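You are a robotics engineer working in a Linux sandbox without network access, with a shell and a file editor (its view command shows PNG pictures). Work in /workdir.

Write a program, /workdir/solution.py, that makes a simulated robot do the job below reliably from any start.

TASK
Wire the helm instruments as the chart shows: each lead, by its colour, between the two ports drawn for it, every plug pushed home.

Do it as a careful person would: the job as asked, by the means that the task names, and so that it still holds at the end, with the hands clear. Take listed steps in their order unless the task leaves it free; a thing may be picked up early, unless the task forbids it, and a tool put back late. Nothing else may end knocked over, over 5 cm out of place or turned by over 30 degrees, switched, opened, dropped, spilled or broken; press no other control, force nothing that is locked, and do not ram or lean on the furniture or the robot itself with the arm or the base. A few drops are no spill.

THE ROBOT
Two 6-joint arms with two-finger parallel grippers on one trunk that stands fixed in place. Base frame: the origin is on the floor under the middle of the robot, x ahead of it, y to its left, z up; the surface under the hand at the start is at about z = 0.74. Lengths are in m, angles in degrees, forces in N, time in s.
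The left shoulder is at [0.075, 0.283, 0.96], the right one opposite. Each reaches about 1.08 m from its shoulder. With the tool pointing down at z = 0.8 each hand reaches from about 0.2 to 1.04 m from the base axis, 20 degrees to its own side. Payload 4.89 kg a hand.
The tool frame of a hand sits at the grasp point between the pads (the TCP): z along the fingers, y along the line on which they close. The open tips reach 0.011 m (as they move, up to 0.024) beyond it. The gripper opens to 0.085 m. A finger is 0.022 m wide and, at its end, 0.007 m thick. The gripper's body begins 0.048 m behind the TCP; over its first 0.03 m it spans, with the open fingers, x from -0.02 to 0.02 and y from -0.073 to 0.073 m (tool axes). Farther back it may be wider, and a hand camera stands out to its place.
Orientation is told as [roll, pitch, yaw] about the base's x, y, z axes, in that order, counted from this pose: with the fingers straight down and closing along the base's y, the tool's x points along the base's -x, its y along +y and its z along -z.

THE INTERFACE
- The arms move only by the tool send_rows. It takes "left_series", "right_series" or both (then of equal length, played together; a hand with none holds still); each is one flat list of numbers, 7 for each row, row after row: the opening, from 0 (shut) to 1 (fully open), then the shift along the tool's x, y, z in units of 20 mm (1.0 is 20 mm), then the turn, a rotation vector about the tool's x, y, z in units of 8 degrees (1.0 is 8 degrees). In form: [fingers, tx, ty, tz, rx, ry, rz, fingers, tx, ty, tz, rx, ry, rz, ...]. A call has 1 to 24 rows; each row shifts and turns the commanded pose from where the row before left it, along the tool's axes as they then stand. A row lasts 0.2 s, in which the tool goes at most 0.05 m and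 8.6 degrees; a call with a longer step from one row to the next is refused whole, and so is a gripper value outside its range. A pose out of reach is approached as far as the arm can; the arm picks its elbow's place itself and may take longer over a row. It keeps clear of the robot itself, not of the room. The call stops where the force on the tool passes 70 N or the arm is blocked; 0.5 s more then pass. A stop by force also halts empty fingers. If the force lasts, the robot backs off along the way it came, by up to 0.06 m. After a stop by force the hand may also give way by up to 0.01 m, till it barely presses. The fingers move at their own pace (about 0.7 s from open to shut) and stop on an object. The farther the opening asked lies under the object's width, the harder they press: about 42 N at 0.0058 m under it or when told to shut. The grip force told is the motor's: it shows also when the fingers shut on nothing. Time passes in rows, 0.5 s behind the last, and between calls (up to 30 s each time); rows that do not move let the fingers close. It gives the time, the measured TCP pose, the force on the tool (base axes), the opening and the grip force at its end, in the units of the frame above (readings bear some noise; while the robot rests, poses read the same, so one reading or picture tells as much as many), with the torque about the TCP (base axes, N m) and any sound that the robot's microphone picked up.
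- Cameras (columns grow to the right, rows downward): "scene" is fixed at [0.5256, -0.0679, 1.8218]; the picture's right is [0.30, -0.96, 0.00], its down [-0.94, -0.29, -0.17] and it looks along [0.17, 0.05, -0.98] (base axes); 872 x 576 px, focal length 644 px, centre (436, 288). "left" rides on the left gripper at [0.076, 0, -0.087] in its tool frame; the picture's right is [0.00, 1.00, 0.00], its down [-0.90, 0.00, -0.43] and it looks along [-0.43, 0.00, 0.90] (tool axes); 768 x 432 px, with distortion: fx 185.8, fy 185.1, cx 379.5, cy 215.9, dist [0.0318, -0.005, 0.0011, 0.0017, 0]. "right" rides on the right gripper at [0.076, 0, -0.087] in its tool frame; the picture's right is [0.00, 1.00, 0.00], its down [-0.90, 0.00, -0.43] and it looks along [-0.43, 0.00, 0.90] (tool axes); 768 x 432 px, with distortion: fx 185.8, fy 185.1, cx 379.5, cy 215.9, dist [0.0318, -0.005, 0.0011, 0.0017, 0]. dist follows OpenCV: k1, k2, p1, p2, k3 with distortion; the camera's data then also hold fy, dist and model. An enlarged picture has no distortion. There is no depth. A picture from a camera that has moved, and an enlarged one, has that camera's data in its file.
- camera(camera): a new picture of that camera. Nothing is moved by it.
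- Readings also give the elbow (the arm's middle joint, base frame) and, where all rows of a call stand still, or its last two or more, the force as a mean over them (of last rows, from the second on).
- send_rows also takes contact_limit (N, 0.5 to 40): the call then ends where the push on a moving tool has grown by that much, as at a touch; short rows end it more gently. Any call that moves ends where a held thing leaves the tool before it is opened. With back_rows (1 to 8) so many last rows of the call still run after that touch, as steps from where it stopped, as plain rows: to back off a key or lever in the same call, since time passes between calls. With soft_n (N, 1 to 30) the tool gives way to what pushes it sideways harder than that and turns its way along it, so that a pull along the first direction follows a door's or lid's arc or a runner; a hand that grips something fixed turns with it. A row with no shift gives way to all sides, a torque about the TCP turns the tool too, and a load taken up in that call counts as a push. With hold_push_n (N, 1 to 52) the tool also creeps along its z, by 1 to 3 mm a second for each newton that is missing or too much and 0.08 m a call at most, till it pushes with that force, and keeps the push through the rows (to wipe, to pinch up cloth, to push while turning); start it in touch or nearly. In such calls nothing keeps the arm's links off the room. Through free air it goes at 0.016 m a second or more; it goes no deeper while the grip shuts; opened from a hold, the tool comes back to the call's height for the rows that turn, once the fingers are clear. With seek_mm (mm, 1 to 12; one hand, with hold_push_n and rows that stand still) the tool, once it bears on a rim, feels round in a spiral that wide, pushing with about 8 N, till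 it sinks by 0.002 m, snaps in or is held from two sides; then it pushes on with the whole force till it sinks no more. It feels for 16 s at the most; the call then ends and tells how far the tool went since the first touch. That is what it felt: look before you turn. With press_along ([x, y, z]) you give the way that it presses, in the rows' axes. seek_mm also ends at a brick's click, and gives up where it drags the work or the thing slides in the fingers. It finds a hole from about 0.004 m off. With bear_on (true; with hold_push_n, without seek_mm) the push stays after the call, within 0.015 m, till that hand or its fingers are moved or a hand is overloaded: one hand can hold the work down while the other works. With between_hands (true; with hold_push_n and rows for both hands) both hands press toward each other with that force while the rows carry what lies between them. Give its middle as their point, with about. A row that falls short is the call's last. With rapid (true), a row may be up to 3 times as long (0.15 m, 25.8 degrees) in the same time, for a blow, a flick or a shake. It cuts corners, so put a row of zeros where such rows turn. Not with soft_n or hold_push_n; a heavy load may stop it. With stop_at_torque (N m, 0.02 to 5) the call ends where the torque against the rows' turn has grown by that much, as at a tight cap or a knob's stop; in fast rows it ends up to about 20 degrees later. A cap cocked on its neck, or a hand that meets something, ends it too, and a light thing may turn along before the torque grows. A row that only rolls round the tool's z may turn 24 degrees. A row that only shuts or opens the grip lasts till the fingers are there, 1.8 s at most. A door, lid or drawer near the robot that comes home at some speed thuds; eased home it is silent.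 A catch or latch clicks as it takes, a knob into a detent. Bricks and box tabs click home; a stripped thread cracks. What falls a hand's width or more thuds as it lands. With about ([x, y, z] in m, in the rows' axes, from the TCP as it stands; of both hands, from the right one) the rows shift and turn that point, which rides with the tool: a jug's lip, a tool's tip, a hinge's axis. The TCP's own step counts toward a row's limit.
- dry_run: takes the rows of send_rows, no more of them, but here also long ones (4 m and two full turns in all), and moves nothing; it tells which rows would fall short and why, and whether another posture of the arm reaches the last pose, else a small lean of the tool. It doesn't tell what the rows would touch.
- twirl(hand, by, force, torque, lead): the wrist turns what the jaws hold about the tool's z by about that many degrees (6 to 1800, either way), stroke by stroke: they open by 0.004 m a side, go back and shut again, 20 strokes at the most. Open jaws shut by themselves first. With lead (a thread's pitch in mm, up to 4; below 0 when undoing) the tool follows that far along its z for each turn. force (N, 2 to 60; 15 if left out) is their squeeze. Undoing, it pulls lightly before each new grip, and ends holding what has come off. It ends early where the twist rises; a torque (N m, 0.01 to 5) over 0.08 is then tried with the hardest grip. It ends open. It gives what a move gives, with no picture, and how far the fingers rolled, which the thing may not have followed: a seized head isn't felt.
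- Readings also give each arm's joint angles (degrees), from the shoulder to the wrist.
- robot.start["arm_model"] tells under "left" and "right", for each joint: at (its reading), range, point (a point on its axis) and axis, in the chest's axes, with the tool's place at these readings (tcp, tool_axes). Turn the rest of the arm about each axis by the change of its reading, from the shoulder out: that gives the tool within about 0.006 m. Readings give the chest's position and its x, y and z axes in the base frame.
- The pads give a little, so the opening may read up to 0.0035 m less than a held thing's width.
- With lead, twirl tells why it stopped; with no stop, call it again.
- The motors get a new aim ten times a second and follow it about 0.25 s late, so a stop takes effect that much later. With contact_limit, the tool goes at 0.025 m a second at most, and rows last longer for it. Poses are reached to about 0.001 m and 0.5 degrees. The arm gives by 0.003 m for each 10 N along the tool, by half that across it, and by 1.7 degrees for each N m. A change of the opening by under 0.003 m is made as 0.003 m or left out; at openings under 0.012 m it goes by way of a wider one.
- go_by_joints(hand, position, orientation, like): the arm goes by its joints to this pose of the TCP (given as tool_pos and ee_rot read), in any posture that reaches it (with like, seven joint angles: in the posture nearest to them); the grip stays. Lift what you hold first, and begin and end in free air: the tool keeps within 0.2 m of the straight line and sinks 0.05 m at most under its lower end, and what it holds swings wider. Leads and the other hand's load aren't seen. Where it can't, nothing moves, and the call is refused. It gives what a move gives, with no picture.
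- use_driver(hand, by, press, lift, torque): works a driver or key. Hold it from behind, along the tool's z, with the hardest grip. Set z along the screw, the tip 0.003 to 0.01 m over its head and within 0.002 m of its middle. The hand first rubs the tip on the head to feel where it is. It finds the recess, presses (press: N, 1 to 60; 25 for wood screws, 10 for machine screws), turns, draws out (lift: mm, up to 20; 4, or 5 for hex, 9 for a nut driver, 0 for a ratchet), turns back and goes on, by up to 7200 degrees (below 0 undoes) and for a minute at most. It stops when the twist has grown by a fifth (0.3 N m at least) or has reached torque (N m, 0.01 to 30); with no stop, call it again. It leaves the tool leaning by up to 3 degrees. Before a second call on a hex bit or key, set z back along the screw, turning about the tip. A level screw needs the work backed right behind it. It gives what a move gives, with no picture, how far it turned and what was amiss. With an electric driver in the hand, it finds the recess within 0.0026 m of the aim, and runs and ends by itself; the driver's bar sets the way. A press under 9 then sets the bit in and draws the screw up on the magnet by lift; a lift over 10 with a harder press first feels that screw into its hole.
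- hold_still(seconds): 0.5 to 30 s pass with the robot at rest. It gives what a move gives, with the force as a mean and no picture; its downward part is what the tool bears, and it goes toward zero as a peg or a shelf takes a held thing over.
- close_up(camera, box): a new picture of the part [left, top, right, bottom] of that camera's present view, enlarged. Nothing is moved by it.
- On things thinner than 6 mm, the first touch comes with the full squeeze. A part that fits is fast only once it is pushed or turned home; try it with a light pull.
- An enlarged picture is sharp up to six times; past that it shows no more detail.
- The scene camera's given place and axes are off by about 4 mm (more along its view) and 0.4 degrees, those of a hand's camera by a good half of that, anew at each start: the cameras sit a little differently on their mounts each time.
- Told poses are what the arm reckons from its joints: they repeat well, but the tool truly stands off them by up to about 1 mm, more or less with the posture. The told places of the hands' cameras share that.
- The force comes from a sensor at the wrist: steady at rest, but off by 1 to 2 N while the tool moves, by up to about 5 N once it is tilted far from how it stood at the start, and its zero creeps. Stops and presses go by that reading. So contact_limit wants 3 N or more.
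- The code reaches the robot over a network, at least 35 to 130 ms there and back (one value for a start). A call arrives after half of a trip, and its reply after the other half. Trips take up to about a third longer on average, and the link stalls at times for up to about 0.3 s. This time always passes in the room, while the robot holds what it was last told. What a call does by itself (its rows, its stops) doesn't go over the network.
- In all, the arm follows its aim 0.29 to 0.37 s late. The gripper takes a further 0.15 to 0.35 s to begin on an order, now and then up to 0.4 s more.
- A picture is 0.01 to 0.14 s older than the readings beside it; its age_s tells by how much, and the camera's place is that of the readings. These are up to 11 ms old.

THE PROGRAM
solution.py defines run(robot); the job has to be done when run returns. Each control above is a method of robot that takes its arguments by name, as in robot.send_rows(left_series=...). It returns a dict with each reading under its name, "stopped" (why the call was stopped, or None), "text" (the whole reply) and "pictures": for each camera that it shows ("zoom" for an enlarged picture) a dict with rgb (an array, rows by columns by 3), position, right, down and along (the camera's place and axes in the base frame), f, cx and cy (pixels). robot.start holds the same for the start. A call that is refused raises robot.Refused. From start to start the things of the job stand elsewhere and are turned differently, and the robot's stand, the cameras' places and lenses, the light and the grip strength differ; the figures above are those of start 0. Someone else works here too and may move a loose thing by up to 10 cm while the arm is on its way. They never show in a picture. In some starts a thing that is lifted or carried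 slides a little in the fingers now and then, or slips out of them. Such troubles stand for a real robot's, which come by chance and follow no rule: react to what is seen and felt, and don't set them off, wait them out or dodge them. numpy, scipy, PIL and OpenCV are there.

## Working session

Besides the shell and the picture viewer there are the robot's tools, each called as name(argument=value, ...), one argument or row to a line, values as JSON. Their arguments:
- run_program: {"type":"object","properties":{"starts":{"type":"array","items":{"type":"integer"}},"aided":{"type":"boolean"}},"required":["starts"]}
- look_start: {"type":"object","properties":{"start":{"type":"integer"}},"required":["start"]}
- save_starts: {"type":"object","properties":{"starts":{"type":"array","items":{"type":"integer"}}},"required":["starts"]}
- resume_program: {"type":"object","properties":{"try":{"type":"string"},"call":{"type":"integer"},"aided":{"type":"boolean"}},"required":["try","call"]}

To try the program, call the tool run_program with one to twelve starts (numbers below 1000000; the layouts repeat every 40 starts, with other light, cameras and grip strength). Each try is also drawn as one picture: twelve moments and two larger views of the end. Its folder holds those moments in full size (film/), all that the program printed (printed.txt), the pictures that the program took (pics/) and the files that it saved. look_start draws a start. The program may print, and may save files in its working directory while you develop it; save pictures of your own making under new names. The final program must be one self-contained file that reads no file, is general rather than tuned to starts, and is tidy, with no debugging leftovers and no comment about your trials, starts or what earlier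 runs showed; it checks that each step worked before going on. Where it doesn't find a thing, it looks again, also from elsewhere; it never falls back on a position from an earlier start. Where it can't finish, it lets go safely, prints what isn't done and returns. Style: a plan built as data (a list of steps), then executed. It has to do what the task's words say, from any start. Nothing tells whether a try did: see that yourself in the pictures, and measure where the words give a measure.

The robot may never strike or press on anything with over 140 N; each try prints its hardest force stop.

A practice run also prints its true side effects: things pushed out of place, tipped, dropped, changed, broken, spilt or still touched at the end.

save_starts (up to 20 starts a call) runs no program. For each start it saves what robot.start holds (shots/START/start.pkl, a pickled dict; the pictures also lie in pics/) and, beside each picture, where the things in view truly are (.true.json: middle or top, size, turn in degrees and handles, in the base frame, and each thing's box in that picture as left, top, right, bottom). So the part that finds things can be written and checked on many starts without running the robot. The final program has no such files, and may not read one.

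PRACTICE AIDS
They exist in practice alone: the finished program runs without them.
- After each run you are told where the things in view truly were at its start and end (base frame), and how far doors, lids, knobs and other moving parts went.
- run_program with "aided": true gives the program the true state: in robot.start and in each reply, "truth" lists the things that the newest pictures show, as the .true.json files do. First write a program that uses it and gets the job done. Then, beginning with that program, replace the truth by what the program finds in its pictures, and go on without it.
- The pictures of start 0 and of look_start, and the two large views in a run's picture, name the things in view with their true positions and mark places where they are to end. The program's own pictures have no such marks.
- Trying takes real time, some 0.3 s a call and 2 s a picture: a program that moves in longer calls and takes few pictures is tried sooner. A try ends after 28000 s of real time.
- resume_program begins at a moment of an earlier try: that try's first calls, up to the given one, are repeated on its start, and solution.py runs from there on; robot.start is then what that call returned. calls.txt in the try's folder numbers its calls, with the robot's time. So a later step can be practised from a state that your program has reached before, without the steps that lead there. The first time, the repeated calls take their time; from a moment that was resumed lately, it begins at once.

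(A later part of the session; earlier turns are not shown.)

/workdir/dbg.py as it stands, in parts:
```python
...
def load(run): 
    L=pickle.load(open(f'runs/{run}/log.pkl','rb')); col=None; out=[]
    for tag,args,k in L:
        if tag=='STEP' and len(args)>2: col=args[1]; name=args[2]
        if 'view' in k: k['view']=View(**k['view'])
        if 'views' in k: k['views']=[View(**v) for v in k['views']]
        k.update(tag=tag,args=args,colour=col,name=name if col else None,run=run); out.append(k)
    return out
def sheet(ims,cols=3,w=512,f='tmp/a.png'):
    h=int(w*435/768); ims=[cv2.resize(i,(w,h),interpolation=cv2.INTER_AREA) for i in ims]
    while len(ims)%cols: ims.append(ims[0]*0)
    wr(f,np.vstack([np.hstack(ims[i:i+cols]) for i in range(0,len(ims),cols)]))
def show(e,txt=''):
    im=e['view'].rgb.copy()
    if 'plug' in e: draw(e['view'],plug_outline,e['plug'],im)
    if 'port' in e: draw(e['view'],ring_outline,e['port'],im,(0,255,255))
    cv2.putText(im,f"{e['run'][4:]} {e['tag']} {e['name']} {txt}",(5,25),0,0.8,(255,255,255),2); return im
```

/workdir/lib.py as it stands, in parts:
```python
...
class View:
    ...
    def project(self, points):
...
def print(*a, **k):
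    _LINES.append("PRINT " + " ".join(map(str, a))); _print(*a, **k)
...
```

View /workdir/tmp/a.png

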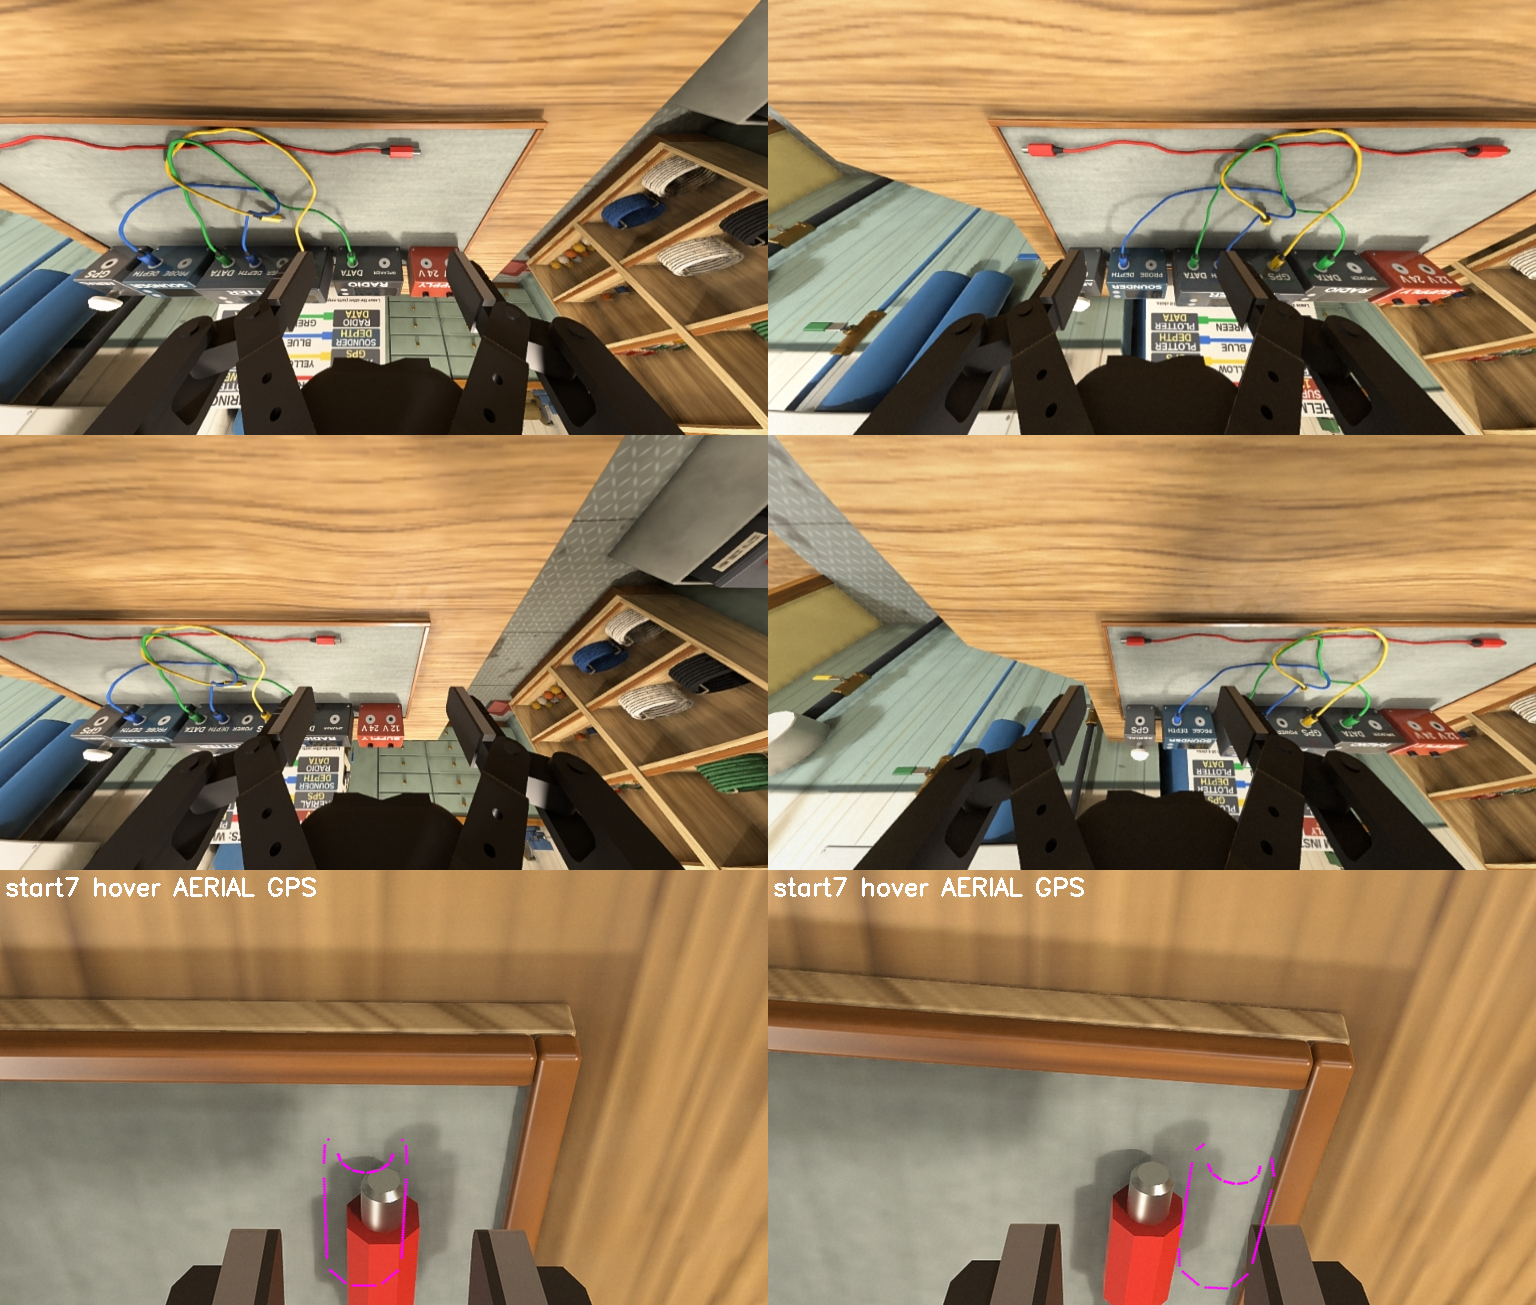

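```bash
cd /workdir && awk '/STEP connect yellow PLOTTER GPS 1/,/STEP connect yellow AERIAL GPS 0/' runs/011_start7/trace.txt | grep -v "^    t" | cut -c1-220 | head -12; cat > tmp/v.py <<'E'
import sys; sys.path.insert(0,'.')
from dbg import *
L=load('011_start7')
es=[e for e in L if e['name']=='AERIAL GPS' and e['tag'] in('board',)]
ims=[]
for e in es[:2]:
  for v in e['views']:
    c=v.project(np.array([0.66,0.09,0.77])); x0,y0=int(c[0])-64,int(c[1])-36
    ims.append(cv2.resize(v.rgb[y0:y0+72,x0:x0+128],(768,435),interpolation=cv2.INTER_CUBIC))
es=[e for e in L if e['colour']=='yellow' and e['tag'] in('hover',)]
ims+=[show(es[1]),show(es[-2])]
sheet(ims,2,768)
E
python3 tmp/v.py
```

```text
STEP connect yellow PLOTTER GPS 1
PRINT connect yellow PLOTTER GPS 1
board [736.8, 83.3, 798.0, 0.0, 0.0, -0.3] [0.935, 0.949, 0.965, 0.657, 0.964, 0.953, 0.587, 0.626, 0.938, 0.543, 0.931]
plugs yellow [(0.69, [630.0, 89.0], -102), (0.53, [721.0, -299.0], 72), (0.6, [641.0, 99.0], 30), (0.44, [728.0, 475.0], -90)]
hover 1 [4.9, -0.3, 4.2, -5.2, 1.2, 153.1] [629.0, 84.2, 765.2, -1.7, 3.7, 50.9] 0.708
PRINT Trouble: the yellow plug is not where it seemed to be.
STEP connect yellow PLOTTER GPS 2
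PRINT connect yellow PLOTTER GPS 2
board [736.7, 82.7, 796.0, 0.0, 0.0, -0.4] [0.898, 0.916, 0.915, 0.629, 0.592, 0.288, 0.575, 0.591, 0.945, 0.345, 0.689]
plugs yellow [(0.49, [513.0, -320.0], 90), (0.85, [557.0, 395.0], 90)]
hover 1 [-8.6, 4.2, 1.3, 0.0, -0.4, 1.0] [553.2, 386.5, 760.3, 0.3, -0.3, 90.5] 0.96
touch -0.4
```

View /workdir/tmp/a.png

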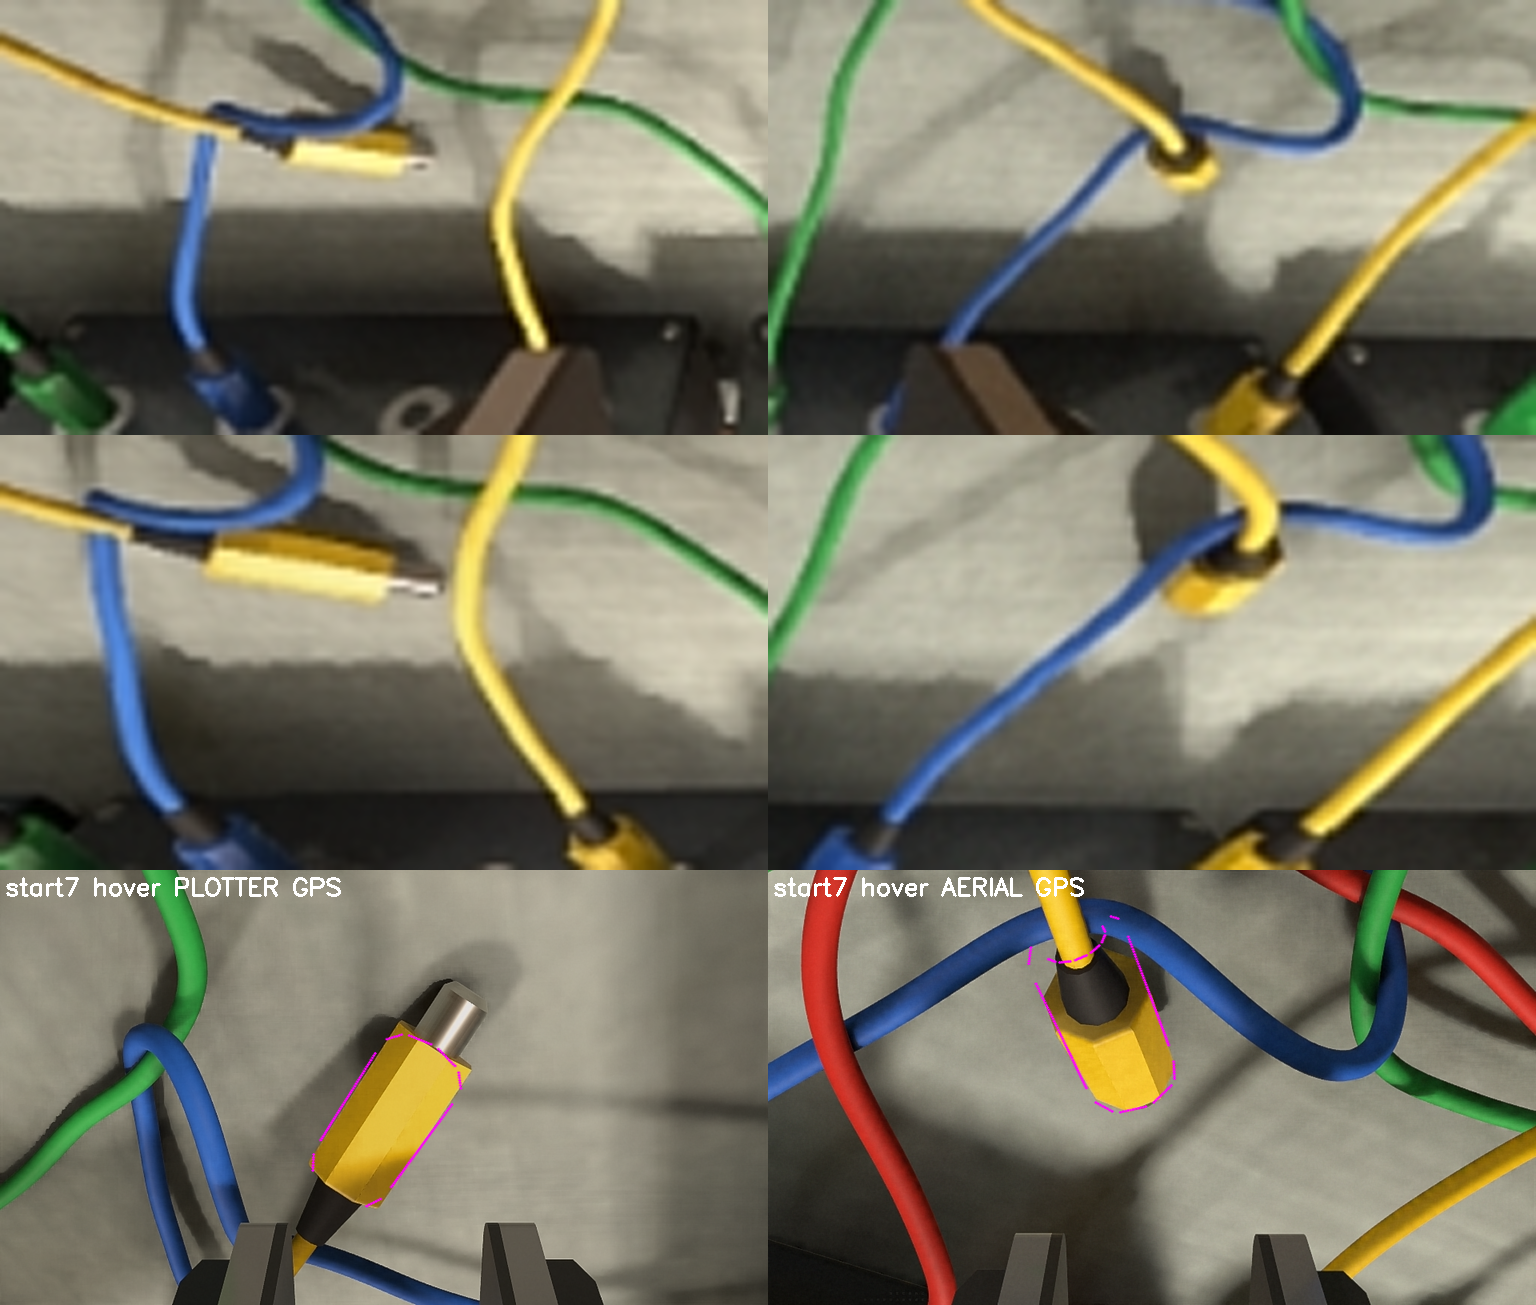

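```bash
cd /workdir && for s in 7 5 2 24; do echo == $s; awk '/FAULT miss/{f=1} f{print} f&&/seating|sticks/{exit}' runs/011_start$s/trace.txt | grep "seek\|^felt\|^entered\|^push\|^hold\|^seating\|aimed" | cut -c1-330 | sed 's/stopped in row . (\w* hand)://g; s/; the commanded pose is now the measured one//g' ; done
```

```text
== 7
aimed [-30.2, 0.2, 0.3, 0.3, -0.3, -0.1] [-0.8, 1.2, -0.2]
entered 1.8 [-23.9, -0.4, 0.4, 0.3, 0.2, -0.2] [-1.9, -1.3, 0.1]
push 1.8 [-4.7, -0.3, -0.5] False
push 1.9 [-10.7, -0.3, 1.5] False
push 1.8 [-17.4, 1.3, 0.7] False
push 1.8 [-23.0, 1.3, 1.8] False
push 1.9 [-28.1, 0.5, 2.4] False
push 2.1 [-32.7, 2.1, 2.1] False
push 3.2 [-37.3, -0.2, 3.1] False
push 3.6 [-39.9, 0.4, 2.2] False
push 5.7 [-40.7, 0.6, 1.7] False
push 7.9 [-40.7, -0.2, 1.6] False
push 9.6 [-41.2, 2.0, 0.6] False
push 12.3 [-40.3, 1.2, 0.6] False
push 13.9 [-40.4, -0.2, 0.0] False
push 20.2 [-29.7, -1.0, -2.3] False
hold [-17.9, 0.1, 1.3, 0.0, -2.2, -0.2] 0.772
== 5
aimed [-29.6, -0.5, -0.5, 0.1, -0.2, 0.2] [-0.6, 0.5, 0.3]
entered 1.3 [-24.4, 0.3, -0.4, 0.1, 0.3, 0.2] [-1.9, -0.1, -0.2]
    t325.1 r n3 {'hold_push_n': 10, 'seek_mm': 4, 'press_along': [-0.947768367363125, 0.0002567001313215451, 0.3189593327226509]} [0.871, -0.1291, 0.8178] [0.7, -17.8, 0.7] F[-2.4, 1.0, 0.1] g0.0155 36.9  it sank and bears again, or is held from two sides 
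felt 9.2 [-16.5, 2.3, 1.9, 0.9, 1.1, 0.3] [-2.4, 1.0, 0.1]
push 9.2 [-8.2, 0.2, 0.1] False
push 10.6 [-9.1, 0.8, -0.3] False
push 12.2 [-11.0, -1.2, 0.0] False
push 12.3 [-16.2, -1.8, 0.4] True
seating PLOTTER DEPTH [-14.3, 0.0, -0.1, 0.0, 1.0, -0.2] -0.4 0.982 0.957
== 2
aimed [-29.7, -0.6, -0.0, 0.3, -0.2, -0.1] [0.0, -1.0, 0.7]
entered 1.3 [-24.4, -0.3, -0.4, 0.3, 0.5, -0.3] [-3.9, -0.9, 0.3]
    t338.4 r n3 {'hold_push_n': 10, 'seek_mm': 4, 'press_along': [-0.9460678189321762, 0.005523874155500321, 0.323921547284569]} [0.854, -0.1584, 0.8173] [1.2, -19.0, 0.8] F[-1.3, -0.7, 1.1] g0.0155 44.3  it sank and bears again, or is held from two sides 
felt 7.2 [-18.5, 2.0, 2.0, 1.3, 0.4, 0.7] [-1.3, -0.7, 1.1]
push 7.0 [-5.0, -0.9, 1.3] False
push 7.4 [-11.7, -1.2, 1.5] False
push 8.0 [-14.3, -3.0, 1.9] False
push 10.2 [-14.0, -2.1, 1.8] False
push 12.0 [-14.7, -1.9, 1.8] False
push 12.1 [-21.9, -3.0, 3.0] True
seating PLOTTER DEPTH [-14.3, 0.0, -0.1, 0.0, 1.2, -0.1] -0.4 0.99 0.926
== 24
aimed [-29.3, 0.4, 0.1, -0.1, -0.0, -0.3] [-1.3, 1.1, -0.3]
entered 1.4 [-24.3, -0.2, -0.5, 0.1, 0.8, -0.2] [-2.3, -0.3, 1.0]
    t322.2 l n3 {'hold_push_n': 10, 'seek_mm': 4, 'press_along': [-0.9521016851857115, 0.006561827149292812, 0.3057111765882806]} [0.859, 0.0317, 0.8181] [2.2, -16.2, 0.3] F[-1.6, 2.3, 1.2] g0.0156 31.7  it sank and bears again, or is held from two sides ['
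felt 7.9 [-17.8, 2.5, 2.3, 2.0, 2.4, 0.7] [-1.6, 2.3, 1.2]
push 7.5 [-6.0, 1.2, 1.5] False
push 7.6 [-10.2, 1.7, 2.2] False
push 10.0 [-9.5, 2.4, 0.9] False
push 12.2 [-9.6, 2.2, 1.6] False
push 12.3 [-15.8, 3.5, 2.6] True
seating PLOTTER DEPTH [-14.3, -0.0, -0.0, -0.0, 1.1, 0.0] -0.4 0.987 0.968
```

```bash
cd /workdir && awk '/FAULT short/{f=1} f{print} f&&/STEP connect green RADIO/{exit}' runs/011_start5/trace.txt | sed "s/\['head pan[^]]*\]'\]//" | cut -c1-150 | grep -v "^board\|^steady" | sed -n '6,60p'; grep -h "^steady" runs/011_start{2,5,24}/trace.txt | awk '{print $NF}' | sort -n | tail -3
```

```text
    t67.2 r n2  [0.8712, -0.1825, 0.8179] [-0.1, -15.7, 1.0] F[-8.7, -2.3, 2.0] g0.0155 37.2  
hold [-0.6, 0.0, -0.2, 0.1, -3.3, -0.1] 0.63
    t71.2 r n1  [0.8714, -0.1826, 0.8177] [-0.1, -15.8, 1.0] F[-0.8, 0.3, 0.3] g0.0265 0.0  
    t72.8 r n5  [0.8575, -0.1828, 0.87] [-0.2, -16.3, 1.1] F[0.3, 0.6, -0.4] g0.0267 0.1  
seating PLOTTER DATA [-18.5, -0.1, -0.0, -0.0, 0.8, 0.3] 3.8 0.984 0.955
PRINT Trouble: the green plug is not home in PLOTTER DATA.
    t75.1 l n5  [0.7326, 0.0681, 0.9284] [-0.2, -0.2, 0.8] F[0.0, -0.4, 0.2] g0.0 29.5  
    t77.1 r n2  [0.8581, -0.1826, 0.946] [-0.2, -16.3, 1.1] F[-0.6, 0.3, -0.7] g0.0267 0.0  
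STEP connect green PLOTTER DATA 1
PRINT connect green PLOTTER DATA 1
    t79.2 l n7  [0.7115, 0.2268, 0.9453] [0.0, -19.8, 1.2] F[0.5, 0.7, 0.1] g0.0853 0.0  
    t79.2 r n7  [0.72, -0.3741, 0.9448] [0.3, -19.9, 0.7] F[-0.4, 0.2, -0.2] g0.0853 0.0  
    t82.9 l n10  [0.3803, 0.3601, 1.0484] [-0.1, -0.6, 0.0] F[0.0, -0.7, 0.2] g0.0853 0.2  
    t85.2 r n7  [0.8546, -0.183, 0.9449] [-0.1, -20.2, 0.6] F[-0.5, -0.2, 0.3] g0.0272 0.1  
    t88.6 l n13  [0.7329, 0.0748, 0.9441] [0.0, 0.0, 0.5] F[-0.4, 0.1, 0.9] g0.0 30.2  
    t91.2 l n3  [0.7891, 0.0756, 0.877] [0.0, 0.0, 1.0] F[0.0, -0.2, 0.3] g0.0 29.8  
    t95.5 l n18 {'contact_limit': 8} [0.7889, 0.0757, 0.7919] [0.0, 0.0, 1.0] F[-0.2, 0.0, 0.6] g0.0 29.6  
    t98.2 l n13 {'contact_limit': 4} [0.7891, 0.0756, 0.7762] [0.0, 0.0, 1.0] F[-0.2, -0.8, 1.2] g0.0 29.9 stopped in row 11 (left hand): the force on
    t100.1 l n6 {'hold_push_n': 35.0, 'bear_on': True} [0.789, 0.0756, 0.7762] [0.0, -0.1, 1.0] F[-7.1, 2.7, 34.6] g0.0 27.1  
    t105.1 r n17 {'contact_limit': 8} [0.8555, -0.1826, 0.8681] [0.0, -20.2, 0.6] F[-0.1, 0.2, -0.3] g0.0272 0.1  
seating PLOTTER DATA [-18.4, -0.2, -0.0, -0.0, 0.9, 0.4] 3.7 0.989 0.965
    t109.9 r n18 {'contact_limit': 6} [0.8687, -0.183, 0.8177] [0.0, -20.0, 1.0] F[-0.8, 0.1, 0.7] g0.0272 0.0  
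    t111.4 r n1  [0.8679, -0.1829, 0.8175] [0.0, -20.0, 1.0] F[-1.2, 0.2, 0.4] g0.0155 36.3  
    t112.5 r n2  [0.868, -0.1828, 0.8177] [-0.1, -19.7, 1.0] F[-9.0, -1.7, 1.8] g0.0155 36.3  
push 6.4 [-8.2, -1.8, 1.1] False
    t113.5 r n2  [0.8683, -0.1828, 0.8179] [-0.2, -19.4, 1.0] F[-14.3, -1.8, 2.9] g0.0155 36.7  
push 6.6 [-13.5, -1.9, 2.2] False
    t114.6 r n2  [0.8692, -0.1829, 0.8179] [-0.1, -19.4, 1.0] F[-14.3, -1.9, 2.8] g0.0155 37.0  
push 7.5 [-13.5, -2.0, 2.1] False
    t115.7 r n2  [0.8716, -0.1829, 0.8177] [-0.1, -19.4, 1.0] F[-14.7, -1.5, 2.3] g0.0155 36.4  ['head pan, tilt: [-7.0, 43.2]', 'heard: snap']
push 9.9 [-13.9, -1.6, 1.6] False
    t116.8 r n2  [0.8722, -0.1827, 0.8178] [-0.1, -19.4, 1.0] F[-18.8, -2.0, 2.9] g0.0155 36.6  
push 10.5 [-18.0, -2.1, 2.2] True
    t117.9 r n2  [0.8724, -0.1826, 0.8177] [-0.2, -19.1, 1.0] F[-24.8, -2.1, 3.6] g0.0155 36.9  
push 10.6 [-24.0, -2.2, 2.9] True
    t119.0 r n2  [0.8723, -0.1826, 0.8175] [-0.1, -19.5, 1.0] F[-11.8, -1.6, 1.7] g0.0155 37.2  
    t120.7 r n1  [0.8725, -0.1829, 0.8173] [-0.2, -19.6, 1.0] F[-0.5, 0.5, -0.2] g0.0265 0.1  
    t122.4 r n5  [0.8569, -0.183, 0.8694] [-0.1, -19.8, 1.0] F[0.0, 0.2, -0.2] g0.0265 0.0  
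seating PLOTTER DATA [-14.5, -0.1, -0.0, -0.0, 0.9, 0.2] -0.2 0.987 0.957
    t124.6 l n5  [0.7895, 0.0758, 0.9279] [0.0, -0.1, 1.0] F[0.5, -0.6, 0.4] g0.0 30.0  
    t126.6 r n2  [0.8572, -0.183, 0.9461] [-0.1, -19.7, 1.0] F[-0.2, 0.6, -0.5] g0.0265 0.1  
STEP connect green RADIO DATA 0
0.776
0.776
0.79
```

```bash
cd /workdir && python3 - <<'E'
import glob,re
for f in sorted(glob.glob('runs/009*/trace.txt')+glob.glob('runs/011*/trace.txt')):
    L=open(f).read().split('\n'); 
    for i,l in enumerate(L):
        if l.startswith('entered') and 1.9<float(l.split()[1])<4.5:
            out=[]
            for m in L[i+1:]:
                if m.startswith('push'): p=m.split(); out.append(f"{p[1]}:{-float(p[2][1:-1]):.0f}")
                elif not m.startswith(' '): break
            print(f[5:-10],l[8:70],' '.join(out))
E
```

```text
009_start1 4.4 [-21.3, 0.0, -0.3, 0.2, 0.4, -0.1] [-0.7, 1.3, 1.3] 4.4:3 4.7:9 6.5:9 7.2:15 7.8:18 10.4:16 12.2:16 12.3:24
009_start1 3.9 [-21.8, -0.2, -0.4, -0.5, 0.2, -0.1] [-2.4, 0.5, 0.2] 4.0:5 4.0:12 6.4:12 8.6:10 9.5:14 9.9:19 10.2:23 10.9:30 12.0:30 13.2:33 15.1:33 16.4:36 18.0:38 23.0:28
009_start1 2.5 [-23.2, 0.2, 0.2, 0.1, 0.7, -0.3] [-0.6, 0.1, 0.7] 
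009_start1 3.1 [-22.6, 0.1, 0.5, 0.1, 0.2, 0.0] [-1.7, -0.7, -0.3] 3.1:8 5.2:6 5.7:9 6.7:13 7.3:17 7.9:20 11.4:15 11.9:22
009_start10 4.1 [-21.6, -0.2, 0.2, 0.1, 0.3, 0.3] [3.8, 2.3, -0.8] 4.1:2 4.9:6 5.8:10 6.6:14 7.4:18 9.6:16 11.6:17 11.6:21
009_start10 2.7 [-23.0, 0.3, 0.2, -0.1, 0.2, 0.1] [-0.6, 0.8, -0.4] 2.7:5 4.6:6 5.9:10 6.6:12 7.0:15 9.1:16 10.8:15 11.4:20
009_start11 3.3 [-22.4, 0.2, -0.1, -0.2, 0.2, -0.5] [-1.7, -0.6, 1.8] 3.3:6 5.9:6 6.7:9 7.6:12 9.9:10 11.5:10 12.0:16
009_start11 3.5 [-22.2, -0.3, 0.1, 0.3, 0.5, 0.0] [-4.2, 0.4, 1.2] 3.4:7 4.1:8 6.0:11 6.4:14 7.3:17 7.9:20 10.8:18 12.0:20 12.2:26
009_start11 3.3 [-22.4, 0.0, -0.7, 0.2, 0.3, 0.1] [-0.1, 0.1, 1.4] 3.4:5 3.5:10 6.5:10 6.9:14 7.5:17 8.1:20 11.4:15 12.3:19 12.4:24
009_start12 3.1 [-22.6, 0.1, -0.4, 0.0, 0.4, 0.1] [-0.7, 0.5, 0.7] 3.1:5 3.4:12 6.4:8 7.1:11 8.2:15 10.8:12 12.3:13 12.3:21
009_start12 3.2 [-22.5, -0.1, -0.3, 0.1, 0.7, -0.2] [-1.4, 0.9, 0.5] 3.3:8 3.5:11 6.5:9 7.0:12 8.1:16 10.9:14 12.0:17 12.1:23
009_start13 2.9 [-22.8, 0.2, -0.3, -0.4, 0.2, -0.0] [-2.3, 1.0, 1.2] 3.0:7 3.6:5 5.8:10 6.5:13 7.5:17 9.9:16 11.3:16 11.6:19
009_start13 2.9 [-22.8, 0.1, -0.5, -0.2, 0.4, 0.1] [-2.6, 0.5, 1.1] 3.0:7 3.1:13 5.9:10 6.2:14 7.0:18 7.7:22 11.4:16 11.6:20
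009_start14 3.9 [-21.8, -0.0, 0.3, -0.2, 0.6, -0.3] [-2.4, 1.0, 1.4] 3.9:7 5.0:8 6.4:11 7.2:14 7.7:18 10.0:17 11.8:17 12.1:23
009_start14 2.8 [-22.9, 0.4, -0.1, -0.1, 0.3, -0.2] [-1.5, -1.8, -0.1] 2.8:6 3.0:12 6.2:10 6.6:15 6.9:17 7.7:21 11.0:16 11.8:20 11.9:26
009_start14 3.5 [-22.2, 0.1, 0.0, -0.1, 0.4, -0.1] [-0.7, -1.4, 0.5] 3.6:5 3.8:11 6.3:11 6.9:15 7.6:19 8.1:21 11.9:16 12.3:23
009_start3 3.6 [-22.1, 0.2, 0.0, -0.1, 0.4, -0.3] [-1.3, 0.7, 0.7] 3.6:5 4.4:8 6.4:10 6.8:13 7.4:17 8.2:20 11.8:16 11.8:21
009_start4 3.2 [-22.5, 0.0, -0.3, -0.1, 0.3, -0.2] [-1.4, 0.0, 1.3] 3.3:8 5.4:5 6.2:8 7.1:11 8.0:14 10.5:13 11.8:14 11.8:22
009_start5 3.8 [-21.9, -0.1, -0.2, 0.2, 0.3, 0.2] [1.1, 0.7, 0.3] 3.7:4 5.5:6 5.9:9 6.7:13 7.7:16 9.6:15 11.8:15 11.9:21
009_start5 2.1 [-23.6, -0.1, -0.7, -0.2, 0.3, 0.2] [-0.6, -1.0, 0.4] 
009_start5 4.4 [-21.3, -0.0, 0.2, 0.0, 0.1, -0.1] [5.1, 1.0, 0.4] 4.2:5 4.8:8 5.9:11 6.7:15 8.7:14 10.4:14 11.3:19 11.3:24
009_start6 2.9 [-22.8, -0.1, -0.4, -0.3, 0.3, 0.0] [-0.6, -1.3, 0.5] 2.9:5 3.2:11 5.9:8 6.5:12 7.2:15 8.0:18 11.8:15 11.9:20
009_start8 3.5 [-22.2, -0.3, -0.0, 0.2, 0.2, -0.3] [-2.3, 0.2, 1.1] 3.5:9 3.8:11 6.3:11 7.1:14 7.6:17 8.1:20 11.7:16 12.3:21
011_start7 3.1 [-22.6, 0.1, -0.8, 0.3, 0.3, -0.0] [-2.1, -0.6, 1.5] 3.1:9 3.3:11 3.7:17 7.0:13 7.4:17 7.9:20 11.6:15 12.6:18 12.6:25
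```

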